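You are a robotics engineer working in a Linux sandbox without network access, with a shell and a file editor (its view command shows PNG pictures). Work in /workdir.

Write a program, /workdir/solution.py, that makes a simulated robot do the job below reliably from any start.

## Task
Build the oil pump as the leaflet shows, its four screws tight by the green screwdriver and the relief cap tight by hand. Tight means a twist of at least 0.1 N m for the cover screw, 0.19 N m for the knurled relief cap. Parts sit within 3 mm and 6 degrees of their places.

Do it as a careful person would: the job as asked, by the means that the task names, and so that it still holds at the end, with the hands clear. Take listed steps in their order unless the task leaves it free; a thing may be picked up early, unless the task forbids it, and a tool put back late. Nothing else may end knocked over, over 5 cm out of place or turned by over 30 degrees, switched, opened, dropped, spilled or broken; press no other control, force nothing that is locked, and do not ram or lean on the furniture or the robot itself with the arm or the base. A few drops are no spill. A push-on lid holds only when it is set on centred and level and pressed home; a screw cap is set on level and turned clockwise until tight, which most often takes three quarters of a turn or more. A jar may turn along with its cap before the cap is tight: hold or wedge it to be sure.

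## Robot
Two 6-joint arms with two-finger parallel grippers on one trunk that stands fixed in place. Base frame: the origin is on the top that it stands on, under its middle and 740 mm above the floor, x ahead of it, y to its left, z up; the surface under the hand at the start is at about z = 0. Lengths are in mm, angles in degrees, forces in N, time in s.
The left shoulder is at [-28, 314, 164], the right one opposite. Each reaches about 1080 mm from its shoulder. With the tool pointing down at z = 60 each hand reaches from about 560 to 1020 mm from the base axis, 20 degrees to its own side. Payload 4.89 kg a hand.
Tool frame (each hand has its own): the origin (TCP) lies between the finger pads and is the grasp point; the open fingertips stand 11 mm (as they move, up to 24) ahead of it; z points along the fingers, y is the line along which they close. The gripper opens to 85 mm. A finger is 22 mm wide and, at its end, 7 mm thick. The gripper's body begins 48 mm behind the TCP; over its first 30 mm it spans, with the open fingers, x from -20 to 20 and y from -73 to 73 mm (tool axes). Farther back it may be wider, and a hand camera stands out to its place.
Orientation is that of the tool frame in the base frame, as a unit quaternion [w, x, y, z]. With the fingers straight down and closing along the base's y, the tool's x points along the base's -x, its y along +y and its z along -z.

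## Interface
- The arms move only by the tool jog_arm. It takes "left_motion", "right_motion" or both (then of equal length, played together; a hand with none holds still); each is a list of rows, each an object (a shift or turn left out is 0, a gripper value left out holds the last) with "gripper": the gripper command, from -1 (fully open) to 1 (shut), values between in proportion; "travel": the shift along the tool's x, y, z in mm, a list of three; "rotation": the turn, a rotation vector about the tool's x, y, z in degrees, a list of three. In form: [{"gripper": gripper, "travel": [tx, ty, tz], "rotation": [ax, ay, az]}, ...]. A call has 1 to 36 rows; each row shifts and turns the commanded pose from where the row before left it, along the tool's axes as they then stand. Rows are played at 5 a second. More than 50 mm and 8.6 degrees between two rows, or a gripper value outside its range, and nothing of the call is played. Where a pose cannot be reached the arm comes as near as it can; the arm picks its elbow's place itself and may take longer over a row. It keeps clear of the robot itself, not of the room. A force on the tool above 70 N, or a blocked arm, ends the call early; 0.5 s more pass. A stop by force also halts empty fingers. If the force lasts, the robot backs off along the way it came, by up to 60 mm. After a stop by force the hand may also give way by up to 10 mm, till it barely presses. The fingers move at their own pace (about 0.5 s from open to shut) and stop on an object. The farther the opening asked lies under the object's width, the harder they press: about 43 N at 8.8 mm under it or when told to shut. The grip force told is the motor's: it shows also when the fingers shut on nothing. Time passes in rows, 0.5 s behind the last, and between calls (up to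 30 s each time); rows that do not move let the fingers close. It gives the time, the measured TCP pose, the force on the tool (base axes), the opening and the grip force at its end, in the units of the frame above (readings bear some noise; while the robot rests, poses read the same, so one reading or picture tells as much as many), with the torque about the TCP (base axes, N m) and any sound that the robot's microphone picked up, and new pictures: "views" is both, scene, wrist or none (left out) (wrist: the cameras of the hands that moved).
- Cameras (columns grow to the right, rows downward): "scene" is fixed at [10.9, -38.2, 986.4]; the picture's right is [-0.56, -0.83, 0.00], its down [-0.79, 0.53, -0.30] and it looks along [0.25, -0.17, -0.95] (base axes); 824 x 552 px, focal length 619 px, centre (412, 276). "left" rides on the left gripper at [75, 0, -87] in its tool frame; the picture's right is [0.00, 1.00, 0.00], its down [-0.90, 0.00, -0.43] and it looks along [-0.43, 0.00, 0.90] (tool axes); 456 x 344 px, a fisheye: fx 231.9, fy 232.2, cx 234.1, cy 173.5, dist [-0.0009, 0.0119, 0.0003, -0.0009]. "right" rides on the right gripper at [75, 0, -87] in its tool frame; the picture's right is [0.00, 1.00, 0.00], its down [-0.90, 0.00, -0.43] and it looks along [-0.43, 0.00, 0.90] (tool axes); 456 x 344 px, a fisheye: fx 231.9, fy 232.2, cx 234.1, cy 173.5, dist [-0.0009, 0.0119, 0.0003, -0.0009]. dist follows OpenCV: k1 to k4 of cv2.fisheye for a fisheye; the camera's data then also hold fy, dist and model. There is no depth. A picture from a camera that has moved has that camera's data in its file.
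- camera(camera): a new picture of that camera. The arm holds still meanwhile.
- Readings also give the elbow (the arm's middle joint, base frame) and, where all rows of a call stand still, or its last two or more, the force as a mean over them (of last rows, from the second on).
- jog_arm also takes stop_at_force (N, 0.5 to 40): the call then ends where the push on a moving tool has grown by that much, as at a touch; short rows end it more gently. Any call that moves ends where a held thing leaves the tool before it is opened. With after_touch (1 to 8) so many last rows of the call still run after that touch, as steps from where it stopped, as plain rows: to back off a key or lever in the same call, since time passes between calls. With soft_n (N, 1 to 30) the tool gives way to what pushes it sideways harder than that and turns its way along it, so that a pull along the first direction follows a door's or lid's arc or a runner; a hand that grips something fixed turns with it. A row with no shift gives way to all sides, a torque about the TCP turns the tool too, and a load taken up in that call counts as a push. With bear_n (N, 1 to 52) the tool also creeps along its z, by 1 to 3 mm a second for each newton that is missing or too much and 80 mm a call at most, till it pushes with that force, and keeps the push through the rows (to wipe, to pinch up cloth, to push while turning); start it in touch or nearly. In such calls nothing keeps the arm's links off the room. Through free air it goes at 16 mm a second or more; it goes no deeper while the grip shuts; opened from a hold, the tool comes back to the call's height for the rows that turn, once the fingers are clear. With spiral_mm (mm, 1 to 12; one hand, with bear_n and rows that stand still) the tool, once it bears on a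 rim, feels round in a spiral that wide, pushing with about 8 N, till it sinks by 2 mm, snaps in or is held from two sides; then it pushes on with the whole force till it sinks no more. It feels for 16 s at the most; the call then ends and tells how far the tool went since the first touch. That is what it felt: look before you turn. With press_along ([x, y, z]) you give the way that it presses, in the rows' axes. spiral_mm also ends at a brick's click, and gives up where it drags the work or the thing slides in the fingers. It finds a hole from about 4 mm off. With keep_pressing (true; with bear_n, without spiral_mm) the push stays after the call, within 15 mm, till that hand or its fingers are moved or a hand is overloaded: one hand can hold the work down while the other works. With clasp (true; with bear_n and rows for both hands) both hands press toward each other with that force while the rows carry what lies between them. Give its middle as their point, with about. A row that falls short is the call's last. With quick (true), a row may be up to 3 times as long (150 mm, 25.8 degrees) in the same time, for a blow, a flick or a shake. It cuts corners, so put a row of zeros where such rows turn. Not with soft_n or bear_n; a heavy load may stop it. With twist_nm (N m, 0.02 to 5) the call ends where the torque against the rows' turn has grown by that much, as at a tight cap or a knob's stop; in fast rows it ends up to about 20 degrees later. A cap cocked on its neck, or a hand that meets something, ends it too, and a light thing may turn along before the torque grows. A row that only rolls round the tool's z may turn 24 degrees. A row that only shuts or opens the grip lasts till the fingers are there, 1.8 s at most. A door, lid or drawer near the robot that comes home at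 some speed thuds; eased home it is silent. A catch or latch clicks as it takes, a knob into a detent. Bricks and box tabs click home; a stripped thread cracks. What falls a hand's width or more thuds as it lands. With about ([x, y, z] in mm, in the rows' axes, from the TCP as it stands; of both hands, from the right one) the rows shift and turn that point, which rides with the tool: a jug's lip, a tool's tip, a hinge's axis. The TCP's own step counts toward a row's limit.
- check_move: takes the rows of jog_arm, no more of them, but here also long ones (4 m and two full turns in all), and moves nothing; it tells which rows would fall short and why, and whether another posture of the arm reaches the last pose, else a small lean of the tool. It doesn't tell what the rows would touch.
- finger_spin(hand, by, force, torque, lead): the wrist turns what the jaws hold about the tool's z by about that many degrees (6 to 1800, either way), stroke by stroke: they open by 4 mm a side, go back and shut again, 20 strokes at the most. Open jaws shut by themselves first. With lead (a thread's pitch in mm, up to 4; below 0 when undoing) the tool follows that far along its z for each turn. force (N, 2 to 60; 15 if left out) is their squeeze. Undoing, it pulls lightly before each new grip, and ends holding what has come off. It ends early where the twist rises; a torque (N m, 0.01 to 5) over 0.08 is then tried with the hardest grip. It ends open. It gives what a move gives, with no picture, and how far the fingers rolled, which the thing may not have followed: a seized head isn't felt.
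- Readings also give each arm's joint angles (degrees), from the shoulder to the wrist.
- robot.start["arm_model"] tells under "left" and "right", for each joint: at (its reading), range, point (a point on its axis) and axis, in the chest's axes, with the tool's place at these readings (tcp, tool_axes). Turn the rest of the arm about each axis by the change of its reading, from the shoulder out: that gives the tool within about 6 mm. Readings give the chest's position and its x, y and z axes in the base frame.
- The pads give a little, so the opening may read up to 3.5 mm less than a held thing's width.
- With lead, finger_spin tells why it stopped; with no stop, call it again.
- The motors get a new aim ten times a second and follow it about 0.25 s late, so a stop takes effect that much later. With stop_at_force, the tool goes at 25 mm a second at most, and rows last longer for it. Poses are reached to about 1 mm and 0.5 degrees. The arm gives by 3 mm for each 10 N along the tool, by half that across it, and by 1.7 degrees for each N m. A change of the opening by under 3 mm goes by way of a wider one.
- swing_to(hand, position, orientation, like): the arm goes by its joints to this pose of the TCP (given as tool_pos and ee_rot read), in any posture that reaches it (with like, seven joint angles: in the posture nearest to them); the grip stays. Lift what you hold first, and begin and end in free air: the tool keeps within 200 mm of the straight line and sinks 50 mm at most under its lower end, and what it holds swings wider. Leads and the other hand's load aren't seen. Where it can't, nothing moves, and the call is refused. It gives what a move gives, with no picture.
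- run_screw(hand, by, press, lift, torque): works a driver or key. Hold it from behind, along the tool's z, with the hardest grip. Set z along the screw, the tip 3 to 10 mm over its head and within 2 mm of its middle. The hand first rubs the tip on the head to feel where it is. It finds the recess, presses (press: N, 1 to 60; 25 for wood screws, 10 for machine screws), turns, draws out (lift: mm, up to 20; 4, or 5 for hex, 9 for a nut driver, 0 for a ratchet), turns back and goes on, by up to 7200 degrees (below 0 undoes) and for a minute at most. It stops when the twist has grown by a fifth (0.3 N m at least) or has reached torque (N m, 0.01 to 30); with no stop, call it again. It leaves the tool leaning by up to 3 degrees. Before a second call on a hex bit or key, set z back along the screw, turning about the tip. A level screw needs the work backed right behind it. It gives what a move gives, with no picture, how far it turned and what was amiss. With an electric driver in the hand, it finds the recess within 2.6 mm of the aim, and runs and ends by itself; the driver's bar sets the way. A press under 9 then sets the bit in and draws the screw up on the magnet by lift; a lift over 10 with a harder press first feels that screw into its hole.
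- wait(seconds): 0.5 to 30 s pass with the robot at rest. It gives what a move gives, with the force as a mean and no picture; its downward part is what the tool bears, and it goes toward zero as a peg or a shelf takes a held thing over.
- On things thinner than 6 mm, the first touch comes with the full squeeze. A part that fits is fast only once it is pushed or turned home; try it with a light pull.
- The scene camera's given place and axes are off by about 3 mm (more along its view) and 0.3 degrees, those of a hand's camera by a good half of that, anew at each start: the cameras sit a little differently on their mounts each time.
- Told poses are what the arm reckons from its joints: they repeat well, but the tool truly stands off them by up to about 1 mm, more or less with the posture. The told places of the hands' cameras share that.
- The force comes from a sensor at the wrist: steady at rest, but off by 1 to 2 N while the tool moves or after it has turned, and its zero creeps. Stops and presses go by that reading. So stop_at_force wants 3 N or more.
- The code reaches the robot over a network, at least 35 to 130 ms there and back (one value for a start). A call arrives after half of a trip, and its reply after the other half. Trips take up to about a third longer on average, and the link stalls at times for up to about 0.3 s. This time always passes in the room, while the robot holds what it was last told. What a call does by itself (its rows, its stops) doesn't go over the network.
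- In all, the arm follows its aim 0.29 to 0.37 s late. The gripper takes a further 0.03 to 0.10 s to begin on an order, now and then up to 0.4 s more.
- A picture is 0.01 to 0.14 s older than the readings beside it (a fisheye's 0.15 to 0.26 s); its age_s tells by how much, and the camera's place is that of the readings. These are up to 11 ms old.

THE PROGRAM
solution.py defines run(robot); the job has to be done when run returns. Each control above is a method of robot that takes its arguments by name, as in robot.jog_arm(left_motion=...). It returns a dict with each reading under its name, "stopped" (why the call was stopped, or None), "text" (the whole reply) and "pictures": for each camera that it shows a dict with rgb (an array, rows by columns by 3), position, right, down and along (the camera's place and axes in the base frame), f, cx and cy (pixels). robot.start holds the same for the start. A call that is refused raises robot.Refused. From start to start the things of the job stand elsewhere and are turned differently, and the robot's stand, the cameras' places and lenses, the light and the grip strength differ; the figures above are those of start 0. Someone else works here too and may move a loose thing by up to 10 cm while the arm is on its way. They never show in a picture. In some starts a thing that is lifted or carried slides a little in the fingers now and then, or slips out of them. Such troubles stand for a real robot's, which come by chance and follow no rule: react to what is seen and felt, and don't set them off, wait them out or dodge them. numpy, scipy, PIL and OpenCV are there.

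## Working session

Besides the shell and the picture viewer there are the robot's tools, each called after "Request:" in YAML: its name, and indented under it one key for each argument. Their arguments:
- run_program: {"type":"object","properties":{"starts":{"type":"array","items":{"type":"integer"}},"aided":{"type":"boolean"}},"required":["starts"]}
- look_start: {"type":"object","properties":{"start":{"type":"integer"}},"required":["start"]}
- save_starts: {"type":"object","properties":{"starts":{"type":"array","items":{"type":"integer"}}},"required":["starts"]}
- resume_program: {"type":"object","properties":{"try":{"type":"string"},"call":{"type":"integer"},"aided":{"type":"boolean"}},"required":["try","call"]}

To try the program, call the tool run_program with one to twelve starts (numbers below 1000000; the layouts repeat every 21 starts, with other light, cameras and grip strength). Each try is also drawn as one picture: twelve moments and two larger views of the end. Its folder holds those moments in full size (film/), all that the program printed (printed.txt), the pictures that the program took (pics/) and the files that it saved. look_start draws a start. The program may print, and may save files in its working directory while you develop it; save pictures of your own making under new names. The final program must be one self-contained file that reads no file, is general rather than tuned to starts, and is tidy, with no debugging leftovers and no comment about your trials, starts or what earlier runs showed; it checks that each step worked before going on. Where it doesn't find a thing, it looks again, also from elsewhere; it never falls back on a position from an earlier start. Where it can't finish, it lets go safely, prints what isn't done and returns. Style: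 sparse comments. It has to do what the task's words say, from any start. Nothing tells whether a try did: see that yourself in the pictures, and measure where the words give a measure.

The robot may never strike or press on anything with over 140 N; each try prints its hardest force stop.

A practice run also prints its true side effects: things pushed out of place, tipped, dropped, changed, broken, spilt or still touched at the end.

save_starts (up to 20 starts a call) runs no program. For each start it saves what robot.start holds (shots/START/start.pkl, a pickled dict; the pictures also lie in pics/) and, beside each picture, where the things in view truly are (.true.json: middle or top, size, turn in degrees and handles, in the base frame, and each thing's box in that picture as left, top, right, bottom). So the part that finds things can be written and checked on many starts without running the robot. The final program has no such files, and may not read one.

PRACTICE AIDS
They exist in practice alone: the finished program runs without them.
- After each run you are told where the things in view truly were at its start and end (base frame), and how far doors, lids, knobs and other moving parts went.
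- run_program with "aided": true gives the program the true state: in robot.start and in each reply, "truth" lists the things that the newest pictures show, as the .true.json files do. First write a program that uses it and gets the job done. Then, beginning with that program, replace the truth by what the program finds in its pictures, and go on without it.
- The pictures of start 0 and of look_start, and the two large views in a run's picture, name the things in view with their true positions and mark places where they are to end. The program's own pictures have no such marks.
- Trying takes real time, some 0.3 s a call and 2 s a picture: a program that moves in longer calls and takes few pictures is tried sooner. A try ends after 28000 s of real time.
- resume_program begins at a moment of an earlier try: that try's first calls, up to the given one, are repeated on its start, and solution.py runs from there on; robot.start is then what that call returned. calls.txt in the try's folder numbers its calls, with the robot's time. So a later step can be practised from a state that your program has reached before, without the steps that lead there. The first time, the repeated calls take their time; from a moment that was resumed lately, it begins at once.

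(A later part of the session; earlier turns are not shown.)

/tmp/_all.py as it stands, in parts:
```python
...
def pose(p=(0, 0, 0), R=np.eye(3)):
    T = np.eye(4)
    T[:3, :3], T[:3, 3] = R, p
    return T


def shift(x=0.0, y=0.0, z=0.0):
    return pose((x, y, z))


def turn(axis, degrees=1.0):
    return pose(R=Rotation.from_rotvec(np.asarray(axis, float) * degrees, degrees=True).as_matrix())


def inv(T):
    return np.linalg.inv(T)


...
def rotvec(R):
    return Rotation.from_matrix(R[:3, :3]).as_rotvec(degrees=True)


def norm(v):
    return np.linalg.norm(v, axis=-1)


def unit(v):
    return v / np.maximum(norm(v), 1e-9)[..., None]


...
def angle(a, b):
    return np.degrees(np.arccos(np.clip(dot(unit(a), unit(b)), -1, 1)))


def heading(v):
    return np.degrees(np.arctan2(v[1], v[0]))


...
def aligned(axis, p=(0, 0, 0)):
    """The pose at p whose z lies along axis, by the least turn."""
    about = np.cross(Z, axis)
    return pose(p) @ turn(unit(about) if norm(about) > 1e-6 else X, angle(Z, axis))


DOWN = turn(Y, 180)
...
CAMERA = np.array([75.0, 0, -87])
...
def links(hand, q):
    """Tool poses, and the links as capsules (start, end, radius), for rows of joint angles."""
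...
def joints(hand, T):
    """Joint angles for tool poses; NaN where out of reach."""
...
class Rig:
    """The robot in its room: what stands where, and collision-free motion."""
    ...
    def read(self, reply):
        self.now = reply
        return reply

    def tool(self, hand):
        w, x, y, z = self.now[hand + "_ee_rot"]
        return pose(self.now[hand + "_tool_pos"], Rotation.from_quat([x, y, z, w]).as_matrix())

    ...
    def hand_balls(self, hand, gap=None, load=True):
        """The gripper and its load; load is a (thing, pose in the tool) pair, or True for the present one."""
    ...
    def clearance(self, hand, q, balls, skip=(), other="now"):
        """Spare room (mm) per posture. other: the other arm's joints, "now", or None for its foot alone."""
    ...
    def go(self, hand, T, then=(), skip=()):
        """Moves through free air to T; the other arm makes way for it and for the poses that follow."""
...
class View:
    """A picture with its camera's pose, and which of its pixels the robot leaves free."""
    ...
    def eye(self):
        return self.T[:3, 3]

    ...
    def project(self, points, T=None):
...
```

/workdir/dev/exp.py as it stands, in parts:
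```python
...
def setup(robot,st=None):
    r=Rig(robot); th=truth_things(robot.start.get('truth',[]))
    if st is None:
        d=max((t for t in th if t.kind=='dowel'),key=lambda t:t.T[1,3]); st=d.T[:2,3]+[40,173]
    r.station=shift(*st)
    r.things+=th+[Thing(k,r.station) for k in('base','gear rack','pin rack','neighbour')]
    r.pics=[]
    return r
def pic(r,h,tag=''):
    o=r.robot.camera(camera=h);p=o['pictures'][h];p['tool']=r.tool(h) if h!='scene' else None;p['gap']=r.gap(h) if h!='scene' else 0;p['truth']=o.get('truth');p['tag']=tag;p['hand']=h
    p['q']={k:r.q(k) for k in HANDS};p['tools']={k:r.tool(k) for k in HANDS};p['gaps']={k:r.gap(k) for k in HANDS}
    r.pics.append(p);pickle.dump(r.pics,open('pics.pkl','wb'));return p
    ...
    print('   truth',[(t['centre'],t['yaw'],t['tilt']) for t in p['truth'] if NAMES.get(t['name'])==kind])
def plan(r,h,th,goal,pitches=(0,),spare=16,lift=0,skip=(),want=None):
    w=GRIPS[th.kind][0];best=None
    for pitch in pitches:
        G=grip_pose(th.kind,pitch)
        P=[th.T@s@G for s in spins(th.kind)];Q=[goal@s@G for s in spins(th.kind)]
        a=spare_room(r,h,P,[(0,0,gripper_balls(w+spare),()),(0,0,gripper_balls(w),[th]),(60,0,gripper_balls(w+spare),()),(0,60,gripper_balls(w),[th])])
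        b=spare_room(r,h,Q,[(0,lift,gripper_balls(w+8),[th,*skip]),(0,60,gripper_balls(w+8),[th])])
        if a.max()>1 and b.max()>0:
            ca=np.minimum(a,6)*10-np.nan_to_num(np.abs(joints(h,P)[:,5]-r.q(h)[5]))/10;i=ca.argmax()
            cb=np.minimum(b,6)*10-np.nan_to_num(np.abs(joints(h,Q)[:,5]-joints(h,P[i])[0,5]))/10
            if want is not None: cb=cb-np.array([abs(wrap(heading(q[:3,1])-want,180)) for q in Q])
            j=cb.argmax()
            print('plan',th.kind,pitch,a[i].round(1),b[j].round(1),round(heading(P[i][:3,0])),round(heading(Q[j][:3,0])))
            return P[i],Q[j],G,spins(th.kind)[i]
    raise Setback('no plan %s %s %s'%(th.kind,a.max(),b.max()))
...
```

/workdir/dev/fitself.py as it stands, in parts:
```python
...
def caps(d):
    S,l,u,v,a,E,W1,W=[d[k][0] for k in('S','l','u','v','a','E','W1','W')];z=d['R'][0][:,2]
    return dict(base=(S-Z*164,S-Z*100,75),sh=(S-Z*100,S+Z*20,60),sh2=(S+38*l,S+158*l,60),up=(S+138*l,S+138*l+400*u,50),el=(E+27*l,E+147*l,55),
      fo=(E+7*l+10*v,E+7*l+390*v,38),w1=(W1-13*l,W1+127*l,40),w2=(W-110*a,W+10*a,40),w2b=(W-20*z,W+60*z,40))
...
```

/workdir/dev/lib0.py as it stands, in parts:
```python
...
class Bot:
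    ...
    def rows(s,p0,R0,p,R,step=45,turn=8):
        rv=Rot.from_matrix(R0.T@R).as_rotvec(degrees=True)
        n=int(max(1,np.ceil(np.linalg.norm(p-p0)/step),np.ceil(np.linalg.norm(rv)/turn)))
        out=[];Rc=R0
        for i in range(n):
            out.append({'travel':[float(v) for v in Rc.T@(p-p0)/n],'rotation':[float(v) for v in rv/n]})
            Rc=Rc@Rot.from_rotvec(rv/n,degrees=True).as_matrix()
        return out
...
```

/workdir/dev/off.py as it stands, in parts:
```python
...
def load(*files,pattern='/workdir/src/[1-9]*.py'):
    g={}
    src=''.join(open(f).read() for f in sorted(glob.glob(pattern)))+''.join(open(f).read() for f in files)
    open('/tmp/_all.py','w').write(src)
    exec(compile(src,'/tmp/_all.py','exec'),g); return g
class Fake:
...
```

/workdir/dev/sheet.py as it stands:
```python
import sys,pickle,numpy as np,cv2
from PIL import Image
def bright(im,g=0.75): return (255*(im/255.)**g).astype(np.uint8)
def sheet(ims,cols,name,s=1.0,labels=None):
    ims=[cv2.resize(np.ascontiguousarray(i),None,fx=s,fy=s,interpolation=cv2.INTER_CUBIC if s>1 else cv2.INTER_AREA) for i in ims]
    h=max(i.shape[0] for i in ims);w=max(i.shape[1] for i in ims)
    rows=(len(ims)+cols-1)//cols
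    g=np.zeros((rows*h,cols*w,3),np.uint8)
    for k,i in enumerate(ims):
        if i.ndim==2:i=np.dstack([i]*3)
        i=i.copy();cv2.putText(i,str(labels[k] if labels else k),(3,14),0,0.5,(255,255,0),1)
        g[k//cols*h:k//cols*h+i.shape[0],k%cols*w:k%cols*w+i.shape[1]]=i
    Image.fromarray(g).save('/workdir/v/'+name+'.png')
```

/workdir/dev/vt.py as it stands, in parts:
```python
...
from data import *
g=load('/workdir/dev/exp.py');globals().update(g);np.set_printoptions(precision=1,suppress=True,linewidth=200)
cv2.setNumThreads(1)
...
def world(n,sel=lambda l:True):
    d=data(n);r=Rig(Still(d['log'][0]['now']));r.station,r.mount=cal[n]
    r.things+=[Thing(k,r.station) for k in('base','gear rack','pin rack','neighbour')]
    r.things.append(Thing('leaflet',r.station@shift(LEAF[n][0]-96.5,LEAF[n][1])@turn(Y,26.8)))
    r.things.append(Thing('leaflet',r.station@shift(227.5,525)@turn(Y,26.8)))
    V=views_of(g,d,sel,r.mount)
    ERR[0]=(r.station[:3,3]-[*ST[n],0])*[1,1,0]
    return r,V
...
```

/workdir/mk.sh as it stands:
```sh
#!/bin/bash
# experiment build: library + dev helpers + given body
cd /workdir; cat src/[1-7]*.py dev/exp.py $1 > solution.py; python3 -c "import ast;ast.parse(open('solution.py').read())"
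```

```bash
cd /workdir && cat > exps/e4.py <<'E'
import re
def run(robot):
    r=setup(robot,(250,-487));h='right';out=[]
    def check(B,T):
        A=r.tool(h);rows=[]
        for a,b in((A,B),(B,T)):
            s=inv(a)@b;rows.append({'travel':s[:3,3].tolist(),'rotation':rotvec(s).tolist()})
        return robot.check_move(right_motion=rows)['text'].replace('\n',' | ')
    for z in(200,255,310,380):
      for y in(-400,-425,-444,-460,-480,-500,-530,-560):
        line=[]
        for yaw in(0,-90,-170):
            R=turn(Z,yaw)@DOWN
            t=check(shift(330,y,z)@R,shift(190,y,z)@R);out.append((z,y,yaw,t))
            m=re.search(r'row 2 \(row 2: (.*?); short by ([\d.]+) mm',t)
            if m:
                q=joints(h,shift(190+float(m[2]),y,z)@R);e=links(h,q)[1][4][1][0]
                line.append('%s x=%d e=%s'%(m[1][-12:],190+float(m[2]),e.round()))
            else: line.append(t[:30])
        print(z,y,line)
    pickle.dump(out,open('chk.pkl','wb'))
    for p,R in(((380,60,330),turn(Z,0)@DOWN@turn(Y,0)),):
        pass
    for yaw,pitch in((0,0),(180,0),(180,-40),(180,-60),(150,-60)):
        T=shift(330,120,330)@turn(Z,yaw)@DOWN@turn(Y,pitch)
        try: r.go('left',T);pic(r,'left','%d %d'%(yaw,pitch))
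        except Setback as e: print(yaw,pitch,e)
E
python3 - <<'E'
s=open('/workdir/dev/exp.py').read()
s=s[:s.index('def plan(r,h')]
open('/workdir/dev/exp.py','w').write(s)
E
./mk.sh exps/e4.py
```

```text
(no output)
```

Request:
run_program:
  starts: [16]
  aided: true

```text
start 16: the program ran to its end; ended at 23 s after 104 calls; force stops 0; side effects: none; picture: runs/024_start16/film.png
truly, at the start (base frame, mm): dowel pin middle [210.0, -660.0, 25.0], turned -90.0 degrees; dowel pin middle [210.0, -698.0, 25.0], turned -90.0 degrees; gear housing middle [388.0, -373.0, 9.0], turned -60.0 degrees; long-shafted drive gear middle [231.0, -408.0, 25.0], turned -174.0 degrees; black idler gear middle [397.0, -207.0, 26.0], turned -149.0 degrees; pump cover middle [423.0, -522.0, 6.0], turned -84.0 degrees; bronze bush middle [331.0, -200.0, 10.0], turned 174.0 degrees; bronze bush middle [179.0, -550.0, 10.0], turned -36.0 degrees; relief piston middle [358.0, -530.0, 11.0], turned -169.0 degrees; relief spring middle [90.0, -770.0, 13.0], turned -164.0 degrees; cover screw middle [270.0, -660.0, 24.0], turned -90.0 degrees; cover screw middle [326.0, -505.0, 20.0], turned 95.0 degrees; cover screw middle [135.0, -681.0, 20.0], turned -16.0 degrees; cover screw middle [270.0, -774.0, 24.0], turned -90.0 degrees; knurled relief cap middle [331.0, -582.0, 19.0], turned 23.0 degrees; cartridge filter leaflet middle [574.0, 38.0, 133.0], turned -90.0 degrees
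truly, at the end (base frame, mm): dowel pin middle [210.0, -660.0, 25.0], turned -90.0 degrees; dowel pin middle [210.0, -698.0, 25.0], turned -90.0 degrees; gear housing middle [388.0, -373.0, 9.0], turned -60.0 degrees; long-shafted drive gear middle [231.0, -408.0, 25.0], turned -174.0 degrees; black idler gear middle [397.0, -207.0, 26.0], turned -149.0 degrees; pump cover middle [423.0, -522.0, 6.0], turned -84.0 degrees; bronze bush middle [331.0, -200.0, 10.0], turned 174.0 degrees; bronze bush middle [179.0, -550.0, 10.0], turned -36.0 degrees; relief piston middle [358.0, -530.0, 11.0], turned -169.0 degrees; relief spring middle [90.0, -770.0, 13.0], turned -164.0 degrees; cover screw middle [270.0, -660.0, 24.0], turned -90.0 degrees; cover screw middle [326.0, -505.0, 20.0], turned 95.0 degrees; cover screw middle [135.0, -681.0, 20.0], turned -16.0 degrees; cover screw middle [270.0, -774.0, 24.0], turned -90.0 degrees; knurled relief cap middle [331.0, -582.0, 19.0], turned 23.0 degrees; filter bowl middle [265.0, 38.0, 78.0], turned -90.0 degrees
. 349.]", "robot's body x=216 e=[  3. -14. 349.]"]
255 -444 ["robot's body x=226 e=[ 11. -24. 372.]", "robot's body x=226 e=[ 11. -24. 372.]", "robot's body x=226 e=[ 11. -24. 372.]"]
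255 -460 ["robot's body x=234 e=[ 18. -34. 391.]", "robot's body x=234 e=[ 18. -34. 391.]", "robot's body x=234 e=[ 18. -34. 391.]"]
255 -480 ["robot's body x=238 e=[ 40. -41. 406.]", "robot's body x=238 e=[ 40. -41. 406.]", "robot's body x=238 e=[ 40. -41. 406.]"]
255 -500 ["robot's body x=237 e=[ 68. -47. 415.]", "robot's body x=237 e=[ 68. -47. 415.]", "robot's body x=237 e=[ 68. -47. 415.]"]
255 -530 ['every row is in reach', 'every row is in reach', 'every row is in reach']
255 -560 ['every row is in reach', 'every row is in reach', 'every row is in reach']
310 -400 ["robot's body x=203 e=[nan nan nan]", "robot's body x=203 e=[nan nan nan]", "robot's body x=203 e=[nan nan nan]"]
310 -425 ["robot's body x=216 e=[  9. -26. 374.]", "robot's body x=216 e=[  9. -26. 374.]", "robot's body x=216 e=[  9. -26. 374.]"]
310 -444 ["robot's body x=225 e=[ 20. -35. 392.]", "robot's body x=225 e=[ 20. -35. 392.]", "robot's body x=225 e=[ 20. -35. 392.]"]
310 -460 ["robot's body x=230 e=[ 34. -40. 404.]", "robot's body x=230 e=[ 34. -40. 404.]", "robot's body x=230 e=[ 34. -40. 404.]"]
310 -480 ["robot's body x=231 e=[ 61. -45. 413.]", "robot's body x=231 e=[ 61. -45. 413.]", "robot's body x=231 e=[ 61. -45. 413.]"]
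310 -500 ['every row is in reach', 'every row is in reach', 'every row is in reach']
310 -530 ['every row is in reach', 'every row is in reach', 'every row is in reach']
310 -560 ['every row is in reach', 'every row is in reach', 'every row is in reach']
380 -400 ['this posture x=202 e=[nan nan nan]', 'this posture x=202 e=[nan nan nan]', 'this posture x=202 e=[nan nan nan]']
380 -425 ["robot's body x=212 e=[ 35. -39. 402.]", "robot's body x=212 e=[ 35. -39. 402.]", "robot's body x=212 e=[ 35. -39. 402.]"]
380 -444 ["robot's body x=216 e=[ 59. -44. 410.]", "robot's body x=216 e=[ 59. -44. 410.]", "robot's body x=216 e=[ 59. -44. 410.]"]
380 -460 ['every row is in reach', 'every row is in reach', 'every row is in reach']
380 -480 ['every row is in reach', 'every row is in reach', 'every row is in reach']
380 -500 ['every row is in reach', 'every row is in reach', 'every row is in reach']
380 -530 ['every row is in reach', 'every row is in reach', 'every row is in reach']
380 -560 ['every row is in reach', 'every row is in reach', 'every row is in reach']
150 -60 out of reach
```

```bash
cd /workdir && head -12 runs/024_start16/printed.txt | cut -c1-160; python3 - <<F
import sys;sys.path.insert(0,'dev')
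from sheet import *
P=pickle.load(open('runs/024_start16/pics.pkl','rb'))
sheet([bright(p['rgb']) for p in P],2,'a',1,[str(i)+p.get('tag','') for i,p in enumerate(P)])
F
```

```text
200 -400 ["robot's body x=241 e=[-118.  -70.  383.]", "robot's body x=244 e=[-121.  -75.  389.]", "robot's body x=244 e=[-121.  -75.  389.]"]
200 -425 ["robot's body x=245 e=[-73. -54. 389.]", "robot's body x=240 e=[-65. -45. 379.]", "robot's body x=248 e=[-76. -59. 394.]"]
200 -444 ["robot's body x=245 e=[-37. -44. 391.]", "robot's body x=234 e=[-15. -27. 370.]", "robot's body x=248 e=[-41. -49. 397.]"]
200 -460 ["robot's body x=244 e=[ -7. -40. 395.]", "robot's body x=235 e=[ 12. -27. 378.]", "robot's body x=247 e=[-12. -44. 400.]"]
200 -480 ["robot's body x=241 e=[ 30. -38. 399.]", "robot's body x=241 e=[ 30. -38. 399.]", "robot's body x=243 e=[ 26. -40. 403.]"]
200 -500 ["robot's body x=243 e=[ 53. -47. 415.]", "robot's body x=243 e=[ 53. -47. 415.]", "robot's body x=243 e=[ 53. -47. 415.]"]
200 -530 ["robot's body x=218 e=[137. -47. 402.]", 'every row is in reach', "robot's body x=218 e=[137. -47. 402.]"]
200 -560 ["robot's body x=193 e=[210. -70. 403.]", 'every row is in reach', 'every row is in reach']
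255 -400 ["robot's body x=209 e=[-40. -16. 335.]", "robot's body x=203 e=[nan nan nan]", "robot's body x=210 e=[-44. -18. 338.]"]
255 -425 ["robot's body x=216 e=[  3. -14. 349.]", "robot's body x=216 e=[  3. -14. 349.]", "robot's body x=216 e=[  3. -14. 349.]"]
255 -444 ["robot's body x=226 e=[ 11. -24. 372.]", "robot's body x=226 e=[ 11. -24. 372.]", "robot's body x=226 e=[ 11. -24. 372.]"]
255 -460 ["robot's body x=234 e=[ 18. -34. 391.]", "robot's body x=234 e=[ 18. -34. 391.]", "robot's body x=234 e=[ 18. -34. 391.]"]
```

View /workdir/v/a.png

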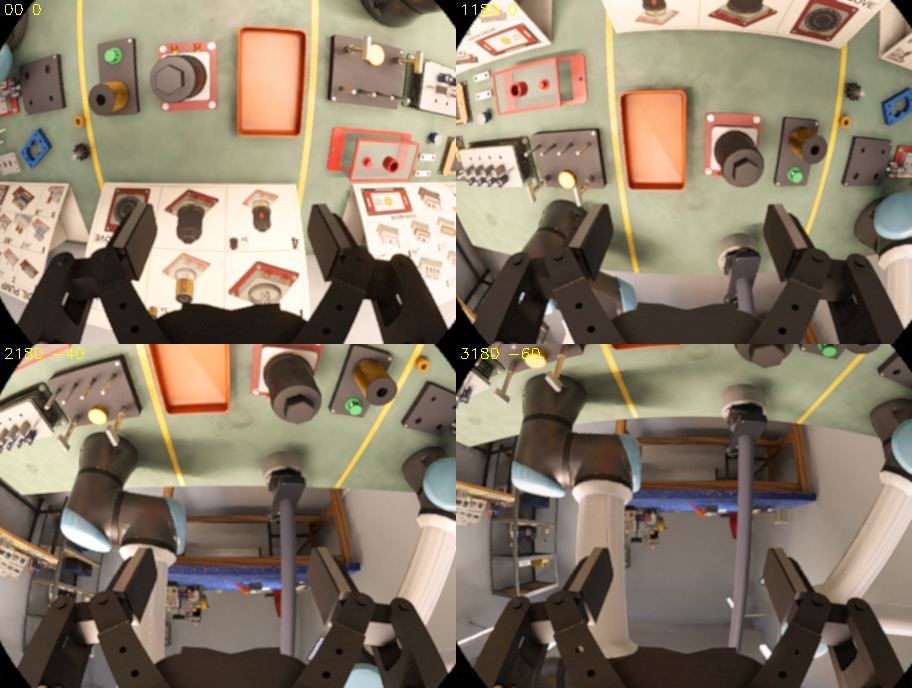

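```bash
cd /workdir && export OMP_NUM_THREADS=1 && cat > /tmp/t5.py <<'E'
import sys,re;sys.path.insert(0,'/workdir/dev')
from vt import *
from scipy.optimize import least_squares
out=pickle.load(open('/workdir/runs/024_start16/chk.pkl','rb'))
Q=[]
for z,y,yaw,t in out:
    m=re.search(r'row 2 \(row 2: (.*?); short by ([\d.]+) mm',t)
    if m and yaw==-90 and z>250:
        q=joints('right',shift(190+float(m[2]),y,z)@turn(Z,yaw)@DOWN)[0]
        if np.isfinite(q).all(): Q.append(q)
Q=np.array(Q);caps=links('right',Q)[1]
E=caps[4][0];side=unit(caps[4][1]-caps[4][0]);E=E-27*side
for q,e,s in zip(Q,E,side): print(q.round(),e.round(),(e+138*s).round())
for k in(100,120,138,147,160):
    s=least_squares(lambda v:norm((E+k*side)[:,:2]-v[:2])-v[2],[60,30,70]);print(k,s.x.round(1),s.fun.round(1))
P=pickle.load(open('/workdir/runs/024_start16/pics.pkl','rb'));ims=[]
for p in P[2:]:
    r=Rig(Fake(16));v=View(r,p,'left');im=cv2.resize(bright(p['rgb']),None,fx=2,fy=2)
    for x,c in((0,(255,0,255)),(-50,(0,255,0)),(50,(255,0,0))):
        for z in range(0,900,50):
            u=v.project(np.array([x,0,z*1.]))*2+.5;cv2.circle(im,(int(u[0]),int(u[1])),2,c,-1)
    ims.append(im[:,350:800])
sheet(ims,2,'a',1)
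E
python3 /tmp/t5.py
```

```text
[-61. -64. 132.  68.  90.  29.] [-126.  -85.  349.] [ -5. -18. 349.]
[-61. -61. 132.  71.  90.  29.] [-118.  -95.  372.] [  3. -29. 372.]
[-62. -58. 132.  74.  90.  28.] [-111. -104.  391.] [ 10. -38. 391.]
[-64. -55. 132.  77.  90.  26.] [ -92. -105.  406.] [ 32. -45. 406.]
[-68. -54. 132.  78.  90.  22.] [ -69. -102.  415.] [ 59. -51. 415.]
[-61. -60. 123.  63.  90.  29.] [-119.  -97.  374.] [  2. -30. 374.]
[-62. -58. 123.  66.  90.  28.] [-110. -104.  392.] [ 12. -39. 392.]
[-63. -56. 123.  68.  90.  27.] [ -97. -106.  404.] [ 26. -45. 404.]
[-67. -54. 123.  69.  90.  23.] [ -74. -103.  413.] [ 53. -49. 413.]
[-64. -56. 112.  56.  90.  26.] [ -96. -104.  402.] [ 27. -43. 402.]
[-67. -55. 112.  57.  90.  23.] [ -76. -101.  410.] [ 51. -47. 410.]
100 [10.2 -5.3 59. ] [-1.3 -0.7  1.9 -1.1  2.1  1.2  1.5  0.1  0.  -1.8 -1.8]
120 [31.4  7.8 64. ] [-1.3 -0.7  1.9 -1.1  2.   1.2  1.5  0.1  0.  -1.8 -1.8]
138 [50.7 19.9 68.9] [-1.4 -0.6  1.9 -1.   2.   1.2  1.4  0.1  0.  -1.8 -1.8]
147 [60.5 26.1 71.6] [-1.4 -0.6  1.9 -1.   2.   1.2  1.4  0.1  0.  -1.7 -1.8]
160 [74.8 35.1 75.6] [-1.4 -0.6  1.9 -1.   2.   1.2  1.4  0.1  0.  -1.7 -1.7]
```

View /workdir/v/a.png

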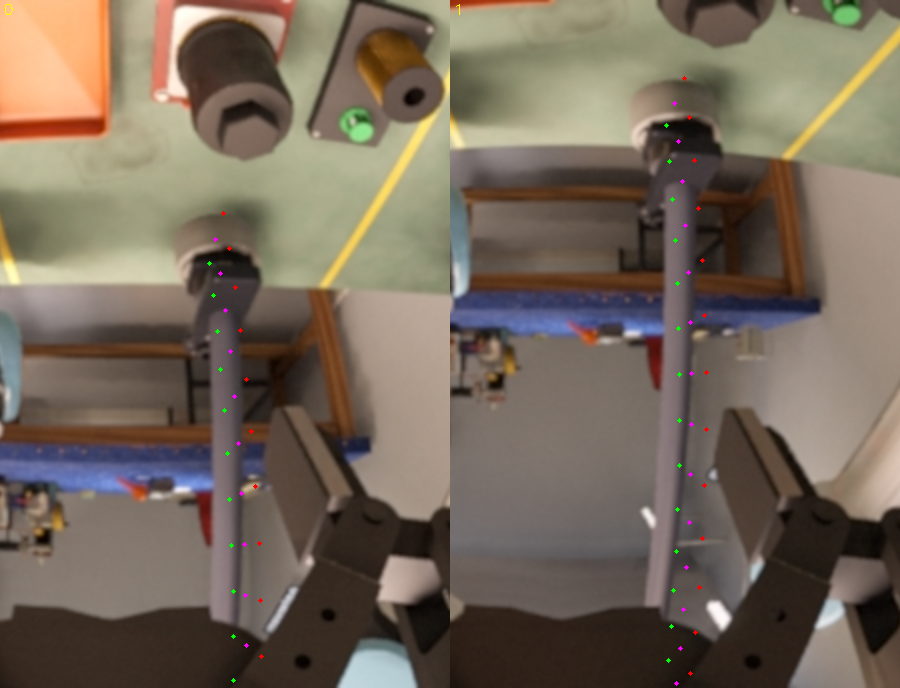

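```bash
cd /workdir && export OMP_NUM_THREADS=1 && cat > /tmp/t6.py <<'E'
import sys,re;sys.path.insert(0,'/workdir/dev')
from vt import *
from scipy.optimize import least_squares
import glob
# triangulate the pole by its colour: print rough pixel picks from several views
ims=[];VV=[]
for n in (0,19,12,4):
    r,V=world(n)
    for v in V:
        p=np.array([0,0,260.]);u=v.project(p)
        if angle(p-v.eye,v.T[:3,2])<58 and 10<u[0]<446 and 10<u[1]<300: VV.append((v,heading(v.eye),norm(v.eye[:2])))
VV.sort(key=lambda a:a[1]);print([(round(a[1]),round(a[2])) for a in VV])
sel=[VV[i] for i in np.linspace(0,len(VV)-1,6).astype(int)]
for v,hd,d in sel:
    im=bright(v.raw).copy()
    for (x,y),c in(((0,0),(255,0,255)),((60,26),(255,0,0)),((-60,0),(0,255,0))):
        for z in range(110,700,40):
            p=np.array([x*(z-110)/280,y*(z-110)/280,z*1.]);u=v.project(p)
            if angle(p-v.eye,v.T[:3,2])<80: cv2.circle(im,(int(u[0]),int(u[1])),2,c,-1)
    ims.append(im)
sheet(ims,3,'a',1,[str(v.eye.round()) for v,_,_ in sel])
E
python3 /tmp/t6.py
```

```text
[]Traceback (most recent call last):
  File "/tmp/t6.py", line 13, in <module>
    sel=[VV[i] for i in np.linspace(0,len(VV)-1,6).astype(int)]
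         ~~^^^
IndexError: list index out of range
```

View /workdir/v/a.png

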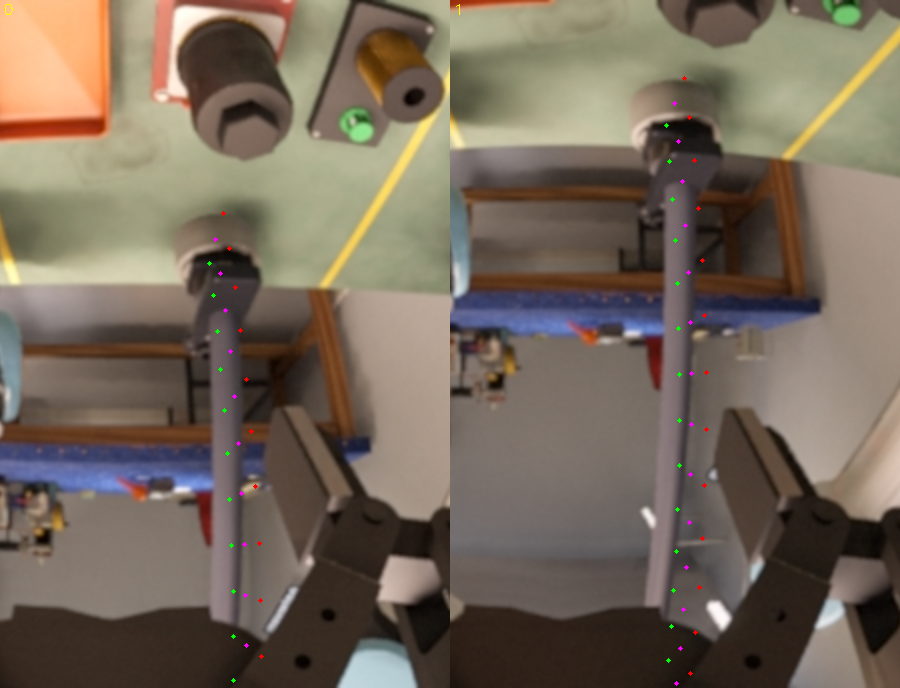

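```bash
cd /workdir && cat > exps/e4.py <<'E'
def run(robot):
    r=setup(robot,(250,-487));r.things[0].solids[2,3:5]=60;r.things[0].solids[2,6]=60
    for h,eye in(('left',(330,0,400)),('left',(230,230,420)),('left',(120,260,420)),('right',(200,-260,450)),('right',(80,-300,480))):
        z=unit(np.array([0,0,350.])-eye);best=None
        for roll in range(0,360,30):
            C=aligned(z,eye)@turn(Z,roll)
            T=C@turn(Y,25)@pose(-CAMERA)
            c=r.clearance(h,joints(h,T),r.hand_balls(h),other=None)[0]
            if best is None or c>best[0]: best=(c,T)
        try: r.go(h,best[1]);r.read(robot.wait(seconds=.5));pic(r,h,str(eye))
        except Setback as e: print(eye,best[0],e)
E
./mk.sh exps/e4.py
```

```text
(no output)
```

Request:
run_program:
  starts: [16]
  aided: true

```text
start 16: the program ran to its end; ended at 24 s after 15 calls; force stops 0; side effects: none; picture: runs/025_start16/film.png
truly, at the start (base frame, mm): dowel pin middle [210.0, -660.0, 25.0], turned -90.0 degrees; dowel pin middle [210.0, -698.0, 25.0], turned -90.0 degrees; gear housing middle [388.0, -373.0, 9.0], turned -60.0 degrees; long-shafted drive gear middle [231.0, -408.0, 25.0], turned -174.0 degrees; black idler gear middle [397.0, -207.0, 26.0], turned -149.0 degrees; pump cover middle [423.0, -522.0, 6.0], turned -84.0 degrees; bronze bush middle [331.0, -200.0, 10.0], turned 174.0 degrees; bronze bush middle [179.0, -550.0, 10.0], turned -36.0 degrees; relief piston middle [358.0, -530.0, 11.0], turned -169.0 degrees; relief spring middle [90.0, -770.0, 13.0], turned -164.0 degrees; cover screw middle [270.0, -660.0, 24.0], turned -90.0 degrees; cover screw middle [326.0, -505.0, 20.0], turned 95.0 degrees; cover screw middle [135.0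, -681.0, 20.0], turned -16.0 degrees; cover screw middle [270.0, -774.0, 24.0], turned -90.0 degrees; knurled relief cap middle [331.0, -582.0, 19.0], turned 23.0 degrees; cartridge filter leaflet middle [574.0, 38.0, 133.0], turned -90.0 degrees
truly, at the end (base frame, mm): gear housing middle [388.0, -373.0, 9.0], turned -60.0 degrees; long-shafted drive gear middle [231.0, -408.0, 25.0], turned -174.0 degrees; black idler gear middle [397.0, -207.0, 26.0], turned -149.0 degrees; pump cover middle [423.0, -522.0, 6.0], turned -84.0 degrees; bronze bush middle [331.0, -200.0, 10.0], turned 174.0 degrees; bronze bush middle [179.0, -550.0, 10.0], turned -36.0 degrees; relief piston middle [358.0, -530.0, 11.0], turned -169.0 degrees; relief spring middle [90.0, -770.0, 13.0], turned -164.0 degrees; cover screw middle [326.0, -505.0, 20.0], turned 95.0 degrees; filter bowl middle [265.0, 38.0, 78.0], turned -90.0 degrees; scrap tray middle [275.0, 183.0, 15.0], turned -90.0 degrees; pushrod middle [276.0, 311.0, 39.0], turned -90.0 degrees
```

```bash
cd /workdir && export OMP_NUM_THREADS=1 && cat runs/025_start16/printed.txt; cat > /tmp/t6.py <<'E'
import sys,re;sys.path.insert(0,'/workdir/dev')
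from vt import *
P=pickle.load(open('/workdir/runs/025_start16/pics.pkl','rb'));ims=[]
for p in P:
    r=Rig(Fake(16));v=View(r,p,p['hand']);im=bright(p['rgb']).copy()
    for (x,y),c in(((0,0),(255,0,255)),((60,26),(255,0,0)),((-60,0),(0,255,0))):
        for z in range(110,700,40):
            q=np.array([x*(z-110)/280,y*(z-110)/280,z*1.]);u=v.project(q)
            if angle(q-v.eye,v.T[:3,2])<80: cv2.circle(im,(int(u[0]),int(u[1])),2,c,-1)
    ims.append(im)
sheet(ims,3,'a',1,[p['tag'] for p in P])
E
python3 /tmp/t6.py
```

```text
(no output)
```

View /workdir/v/a.png

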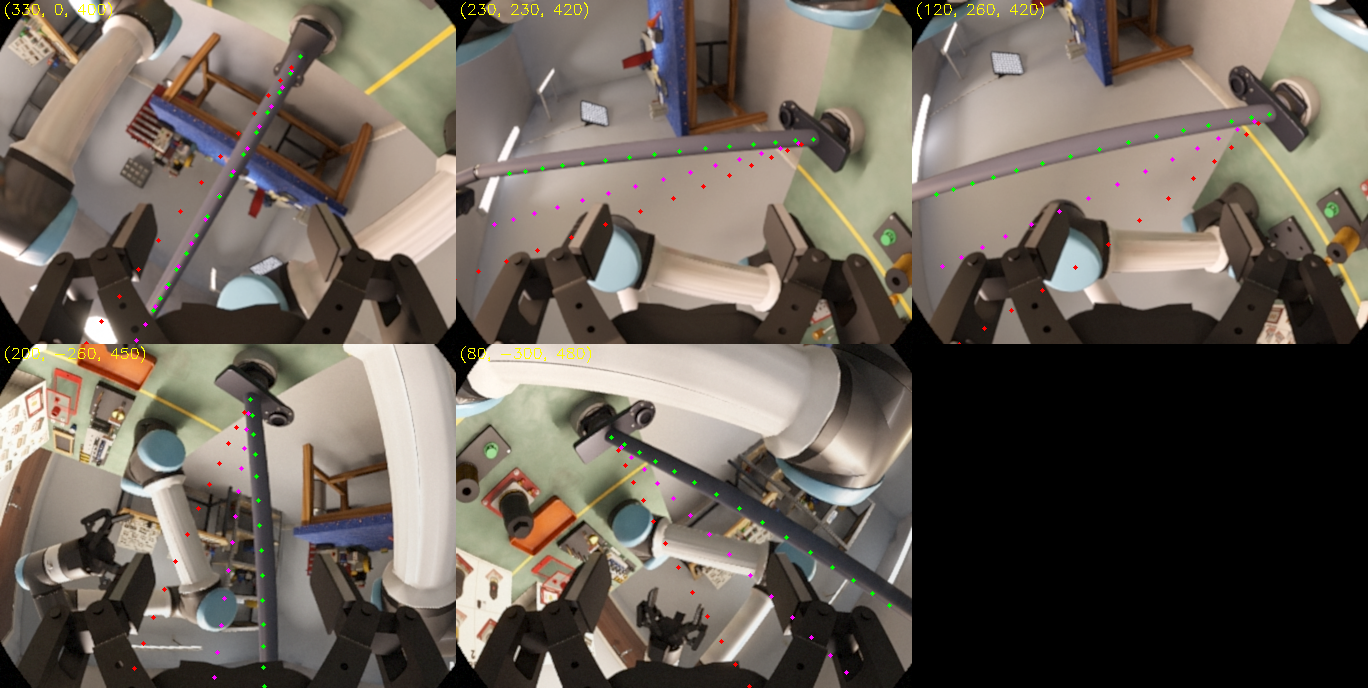

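```bash
cd /workdir && cat exps/e1.py exps/e2.py; cut -c1-330 runs/017_start13/printed.txt | tail -32; cut -c1-400 runs/019_start13/printed.txt | tail -30
```

```text
def run(robot):
    r=setup(robot); S=r.station
    of=lambda k:[t for t in r.things if t.kind==k]
    def do(th,goal,start,depth,force,spiral=4,off=(0,0),**k):
        goal=S@shift(*goal)
        h,Q,held=anytake(r,th,shift(*off)@goal,**k)
        seat(r,h,th,Q,held,start,depth,force=force,spiral=spiral); drop(r,h,th,goal)
    for th,y in zip(of('dowel'),(45,-45)): do(th,(0,y,16.5),12,6,0,lift=10)
    do(of('housing')[0],(0,0,28),30,6,0,lift=2,skip=of('dowel')+of('base'),spare=20)
    do(of('drive')[0],(0,16,17.5),30,4,0,lift=2)
    do(of('idler')[0],(0,-16,17.5),30,4,0,lift=2)
    r.pics.clear();print('=======')
    do(of('cover')[0],(0,0,46),39,4,15,lift=2,skip=of('dowel')+of('housing'),spare=20)
    do(of('bush')[0],(0,16,46),39,4,20,lift=2)
    do(of('bush')[1],(0,-16,46),24,4,20,lift=2)
    for th,xy in zip(of('screw'),((20,43),(-20,43),(20,-43),(-20,-43))): do(th,(*xy,28),30,4,0,lift=2)
    do(of('piston')[0],(0,-92,41),12,4,0,lift=2)
    do(of('spring')[0],(0,-92,41),14,4,0,lift=2)
    do(of('cap')[0],(0,-92,45),20,14,5,lift=2)
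def run(robot):
    r=Rig(robot); r.station=S=shift(300,-187); r.pics=[]; h='right'
    r.opening[h]=0
    T0=r.tool(h)
    for (x,y),off in zip(((20,43),(-20,43),(-20,-43),(20,-43)),((0,0),(1.5,0),(0,2.5),(-3,-2))):
        T=T0.copy(); T[:2,3]=[300+x+off[0],-187+y+off[1]]
        r.line(h,shift(z=25)@T,15); r.line(h,T,10); say(r,h,'over')
        for i in range(3):
            r.read(robot.run_screw(hand=h,by=3600,press=10,lift=4,torque=0.25)); say(r,h,'run'); print(r.q(h),rotvec(inv(T0)@r.tool(h))); p=pic(r,h);tell(p,'screw');tell(p,'driver')
            if r.now['stopped']: break
        r.aim[h]=r.tool(h); r.line(h,shift(z=35)@r.tool(h),10)
at | 385.7 [300.1, -279.4, 88.6] F [-0.5, -0.2, 0.1] M [0.02, -0.08, 0.01] gap 40.3 0.0 | None []
   truth [([300.0, -279.0, 63.0], -14.0, 0)]
spin | 429.5 [300.3, -279.4, 85.4] F [7.5, -10.1, -3.2] M [1.4, 1.0, 0.01] gap 47.7 0.0 | None ['fingers rolled: 720.0', 'strokes: 5']
[  1.6 -24.5 149.  123.8  90.  106.3]
   truth [([300.0, -279.0, 60.0], -15.0, 0)]
spin | 468.6 [300.0, -279.4, 84.1] F [6.0, -8.3, -3.5] M [1.16, 0.79, 0.02] gap 47.4 0.1 | the twist at the wrist rose to the torque asked for ['fingers rolled: 346.0', 'strokes: 4', 'stopped: the twist at the wrist rose to the torque asked for']
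[  1.4 -24.5 149.3 124.3  89.9  62.7]
   truth [([300.0, -279.0, 59.0], -12.0, 0)]
spin | 481.6 [299.9, -279.2, 84.4] F [6.3, -8.9, -2.9] M [1.23, 0.85, 0.01] gap 47.4 0.0 | the twist at the wrist rose to the torque asked for ['fingers rolled: 0.0', 'strokes: 2', 'stopped: the twist at the wrist rose to the torque asked for']
[  1.4 -24.5 149.2 124.2  89.8  69.7]
   truth [([300.0, -279.0, 59.0], -13.0, 0)]
spin | 494.8 [300.0, -278.6, 84.7] F [6.6, -9.0, -3.6] M [1.25, 0.87, 0.03] gap 46.4 0.0 | the twist at the wrist rose to the torque asked for ['fingers rolled: 0.0', 'strokes: 2', 'stopped: the twist at the wrist rose to the torque asked for']
[  1.4 -24.6 149.2 124.   89.7  75.8]
   truth [([300.0, -279.0, 59.0], -13.0, 0)]
[ 26.7 -17.8 117.9 100.1  91.2 109. ] [ 0.54064354 -1.34604359 81.97809384]
   truth [([320.0, -144.0, 43.0], -165.0, 0), ([280.0, -144.0, 47.0], -14.0, 0), ([320.0, -230.0, 47.0], 34.0, 0), ([280.0, -230.0, 47.0], -134.0, 0)]
   truth [([321.0, -149.0, 168.0], -79.0, 87)]
run | 503.2 [320.4, -144.4, 250.5] F [-3.1, 3.7, 0.8] M [-0.5, -0.41, -0.01] gap 33.6 42.7 | the twist has grown ['turned: 501.0', 'stopped: the twist has grown']
[ 26.6 -18.  119.4 102.1  91.   62.7] [ 0.0777898  -1.39194838 35.87868341]
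   truth [([320.0, -144.0, 42.0], 63.0, 0), ([280.0, -144.0, 47.0], -14.0, 0), ([320.0, -230.0, 47.0], 34.0, 0), ([280.0, -230.0, 47.0], -134.0, 0)]
   truth [([324.0, -146.0, 161.0], -31.0, 87)]
over | 508.2 [280.6, -143.5, 264.5] F [-4.8, 5.9, 0.5] M [-0.8, -0.65, -0.01] gap 33.6 42.4 | None []
run | 572.0 [280.0, -144.8, 259.8] F [-1.3, 0.3, -2.7] M [-0.04, -0.17, -0.01] gap 33.6 43.1 | None ['turned: 602.0']
[ 29.9 -21.4 119.6  97.   91.2 133.3] [  1.47374915  -1.26934329 103.16007113]
   truth [([320.0, -144.0, 42.0], 63.0, 0), ([280.0, -144.0, 46.0], 85.0, 0), ([320.0, -230.0, 47.0], 34.0, 0), ([280.0, -230.0, 47.0], -134.0, 0)]
   truth [([279.0, -149.0, 171.0], -102.0, 86)]
run | 617.4 [278.8, -144.1, 257.8] F [-1.2, 1.3, -1.9] M [-0.17, -0.18, 0.0] gap 33.6 43.1 | None ['turned: 726.0']
[ 30.8 -21.2 119.8  97.5  92.1 118.2] [ 1.67857237 -1.99105304 87.16693943]
   truth [([320.0, -144.0, 42.0], 63.0, 0), ([280.0, -144.0, 44.0], 99.0, 0), ([320.0, -230.0, 47.0], 34.0, 0), ([280.0, -230.0, 47.0], -134.0, 0)]
   truth [([279.0, -148.0, 169.0], -82.0, 86)]
run | 660.5 [280.5, -144.0, 250.4] F [-5.9, 6.9, 1.9] M [-0.98, -0.74, -0.06] gap 33.6 42.8 | the twist has grown ['turned: 613.0', 'stopped: the twist has grown']
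[ 29.5 -23.4 123.  102.   90.6   6.6] [ -0.2126094   -2.53516231 -23.18307642]
   truth [([320.0, -144.0, 42.0], 63.0, 0), ([280.0, -144.0, 42.0], -148.0, 0), ([320.0, -230.0, 47.0], 34.0, 0), ([280.0, -230.0, 47.0], -134.0, 0)]
   truth [([284.0, -142.0, 161.0], 28.0, 87)]
over | 665.6 [280.1, -227.5, 264.4] F [-4.8, 5.6, 0.3] M [-0.78, -0.63, 0.0] gap 33.6 42.8 | None []
run | 724.3 [275.1, -222.7, 254.5] F [-0.2, -0.4, -2.7] M [0.05, 0.0, -0.01] gap 33.6 42.8 | it turns freely and follows no thread ['turned: 520.0', 'stopped: it turns freely and follows no thread']
[ 16.7 -30.8 125.   91.7  91.6 141.5] [  3.25034213  -1.33850034 124.56145283]
   truth [([320.0, -144.0, 42.0], 63.0, 0), ([280.0, -144.0, 42.0], -148.0, 0), ([320.0, -230.0, 47.0], 34.0, 0), ([280.0, -230.0, 47.0], 114.0, 0)]
   truth [([273.0, -226.0, 165.0], -120.0, 86)]
over | 731.9 [317.5, -231.7, 265.2] F [-4.9, 5.5, -0.4] M [-0.77, -0.63, 0.0] gap 33.6 42.9 | None []
run | 794.9 [308.0, -228.5, 249.5] F [-5.1, 4.9, 0.6] M [-0.65, -0.68, -0.03] gap 33.6 43.2 | the bit has found no recess ['turned: 0.0', 'stopped: the bit has found no recess']
[ 12.9 -30.2 126.6  98.5  90.7   6.9] [ 0.34572934 -2.29461506 -6.19341887]
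   truth [([320.0, -144.0, 42.0], 63.0, 0), ([280.0, -144.0, 42.0], -148.0, 0), ([320.0, -230.0, 47.0], 34.0, 0), ([280.0, -230.0, 47.0], 114.0, 0)]
   truth [([311.0, -228.0, 160.0], 12.0, 88)]
```

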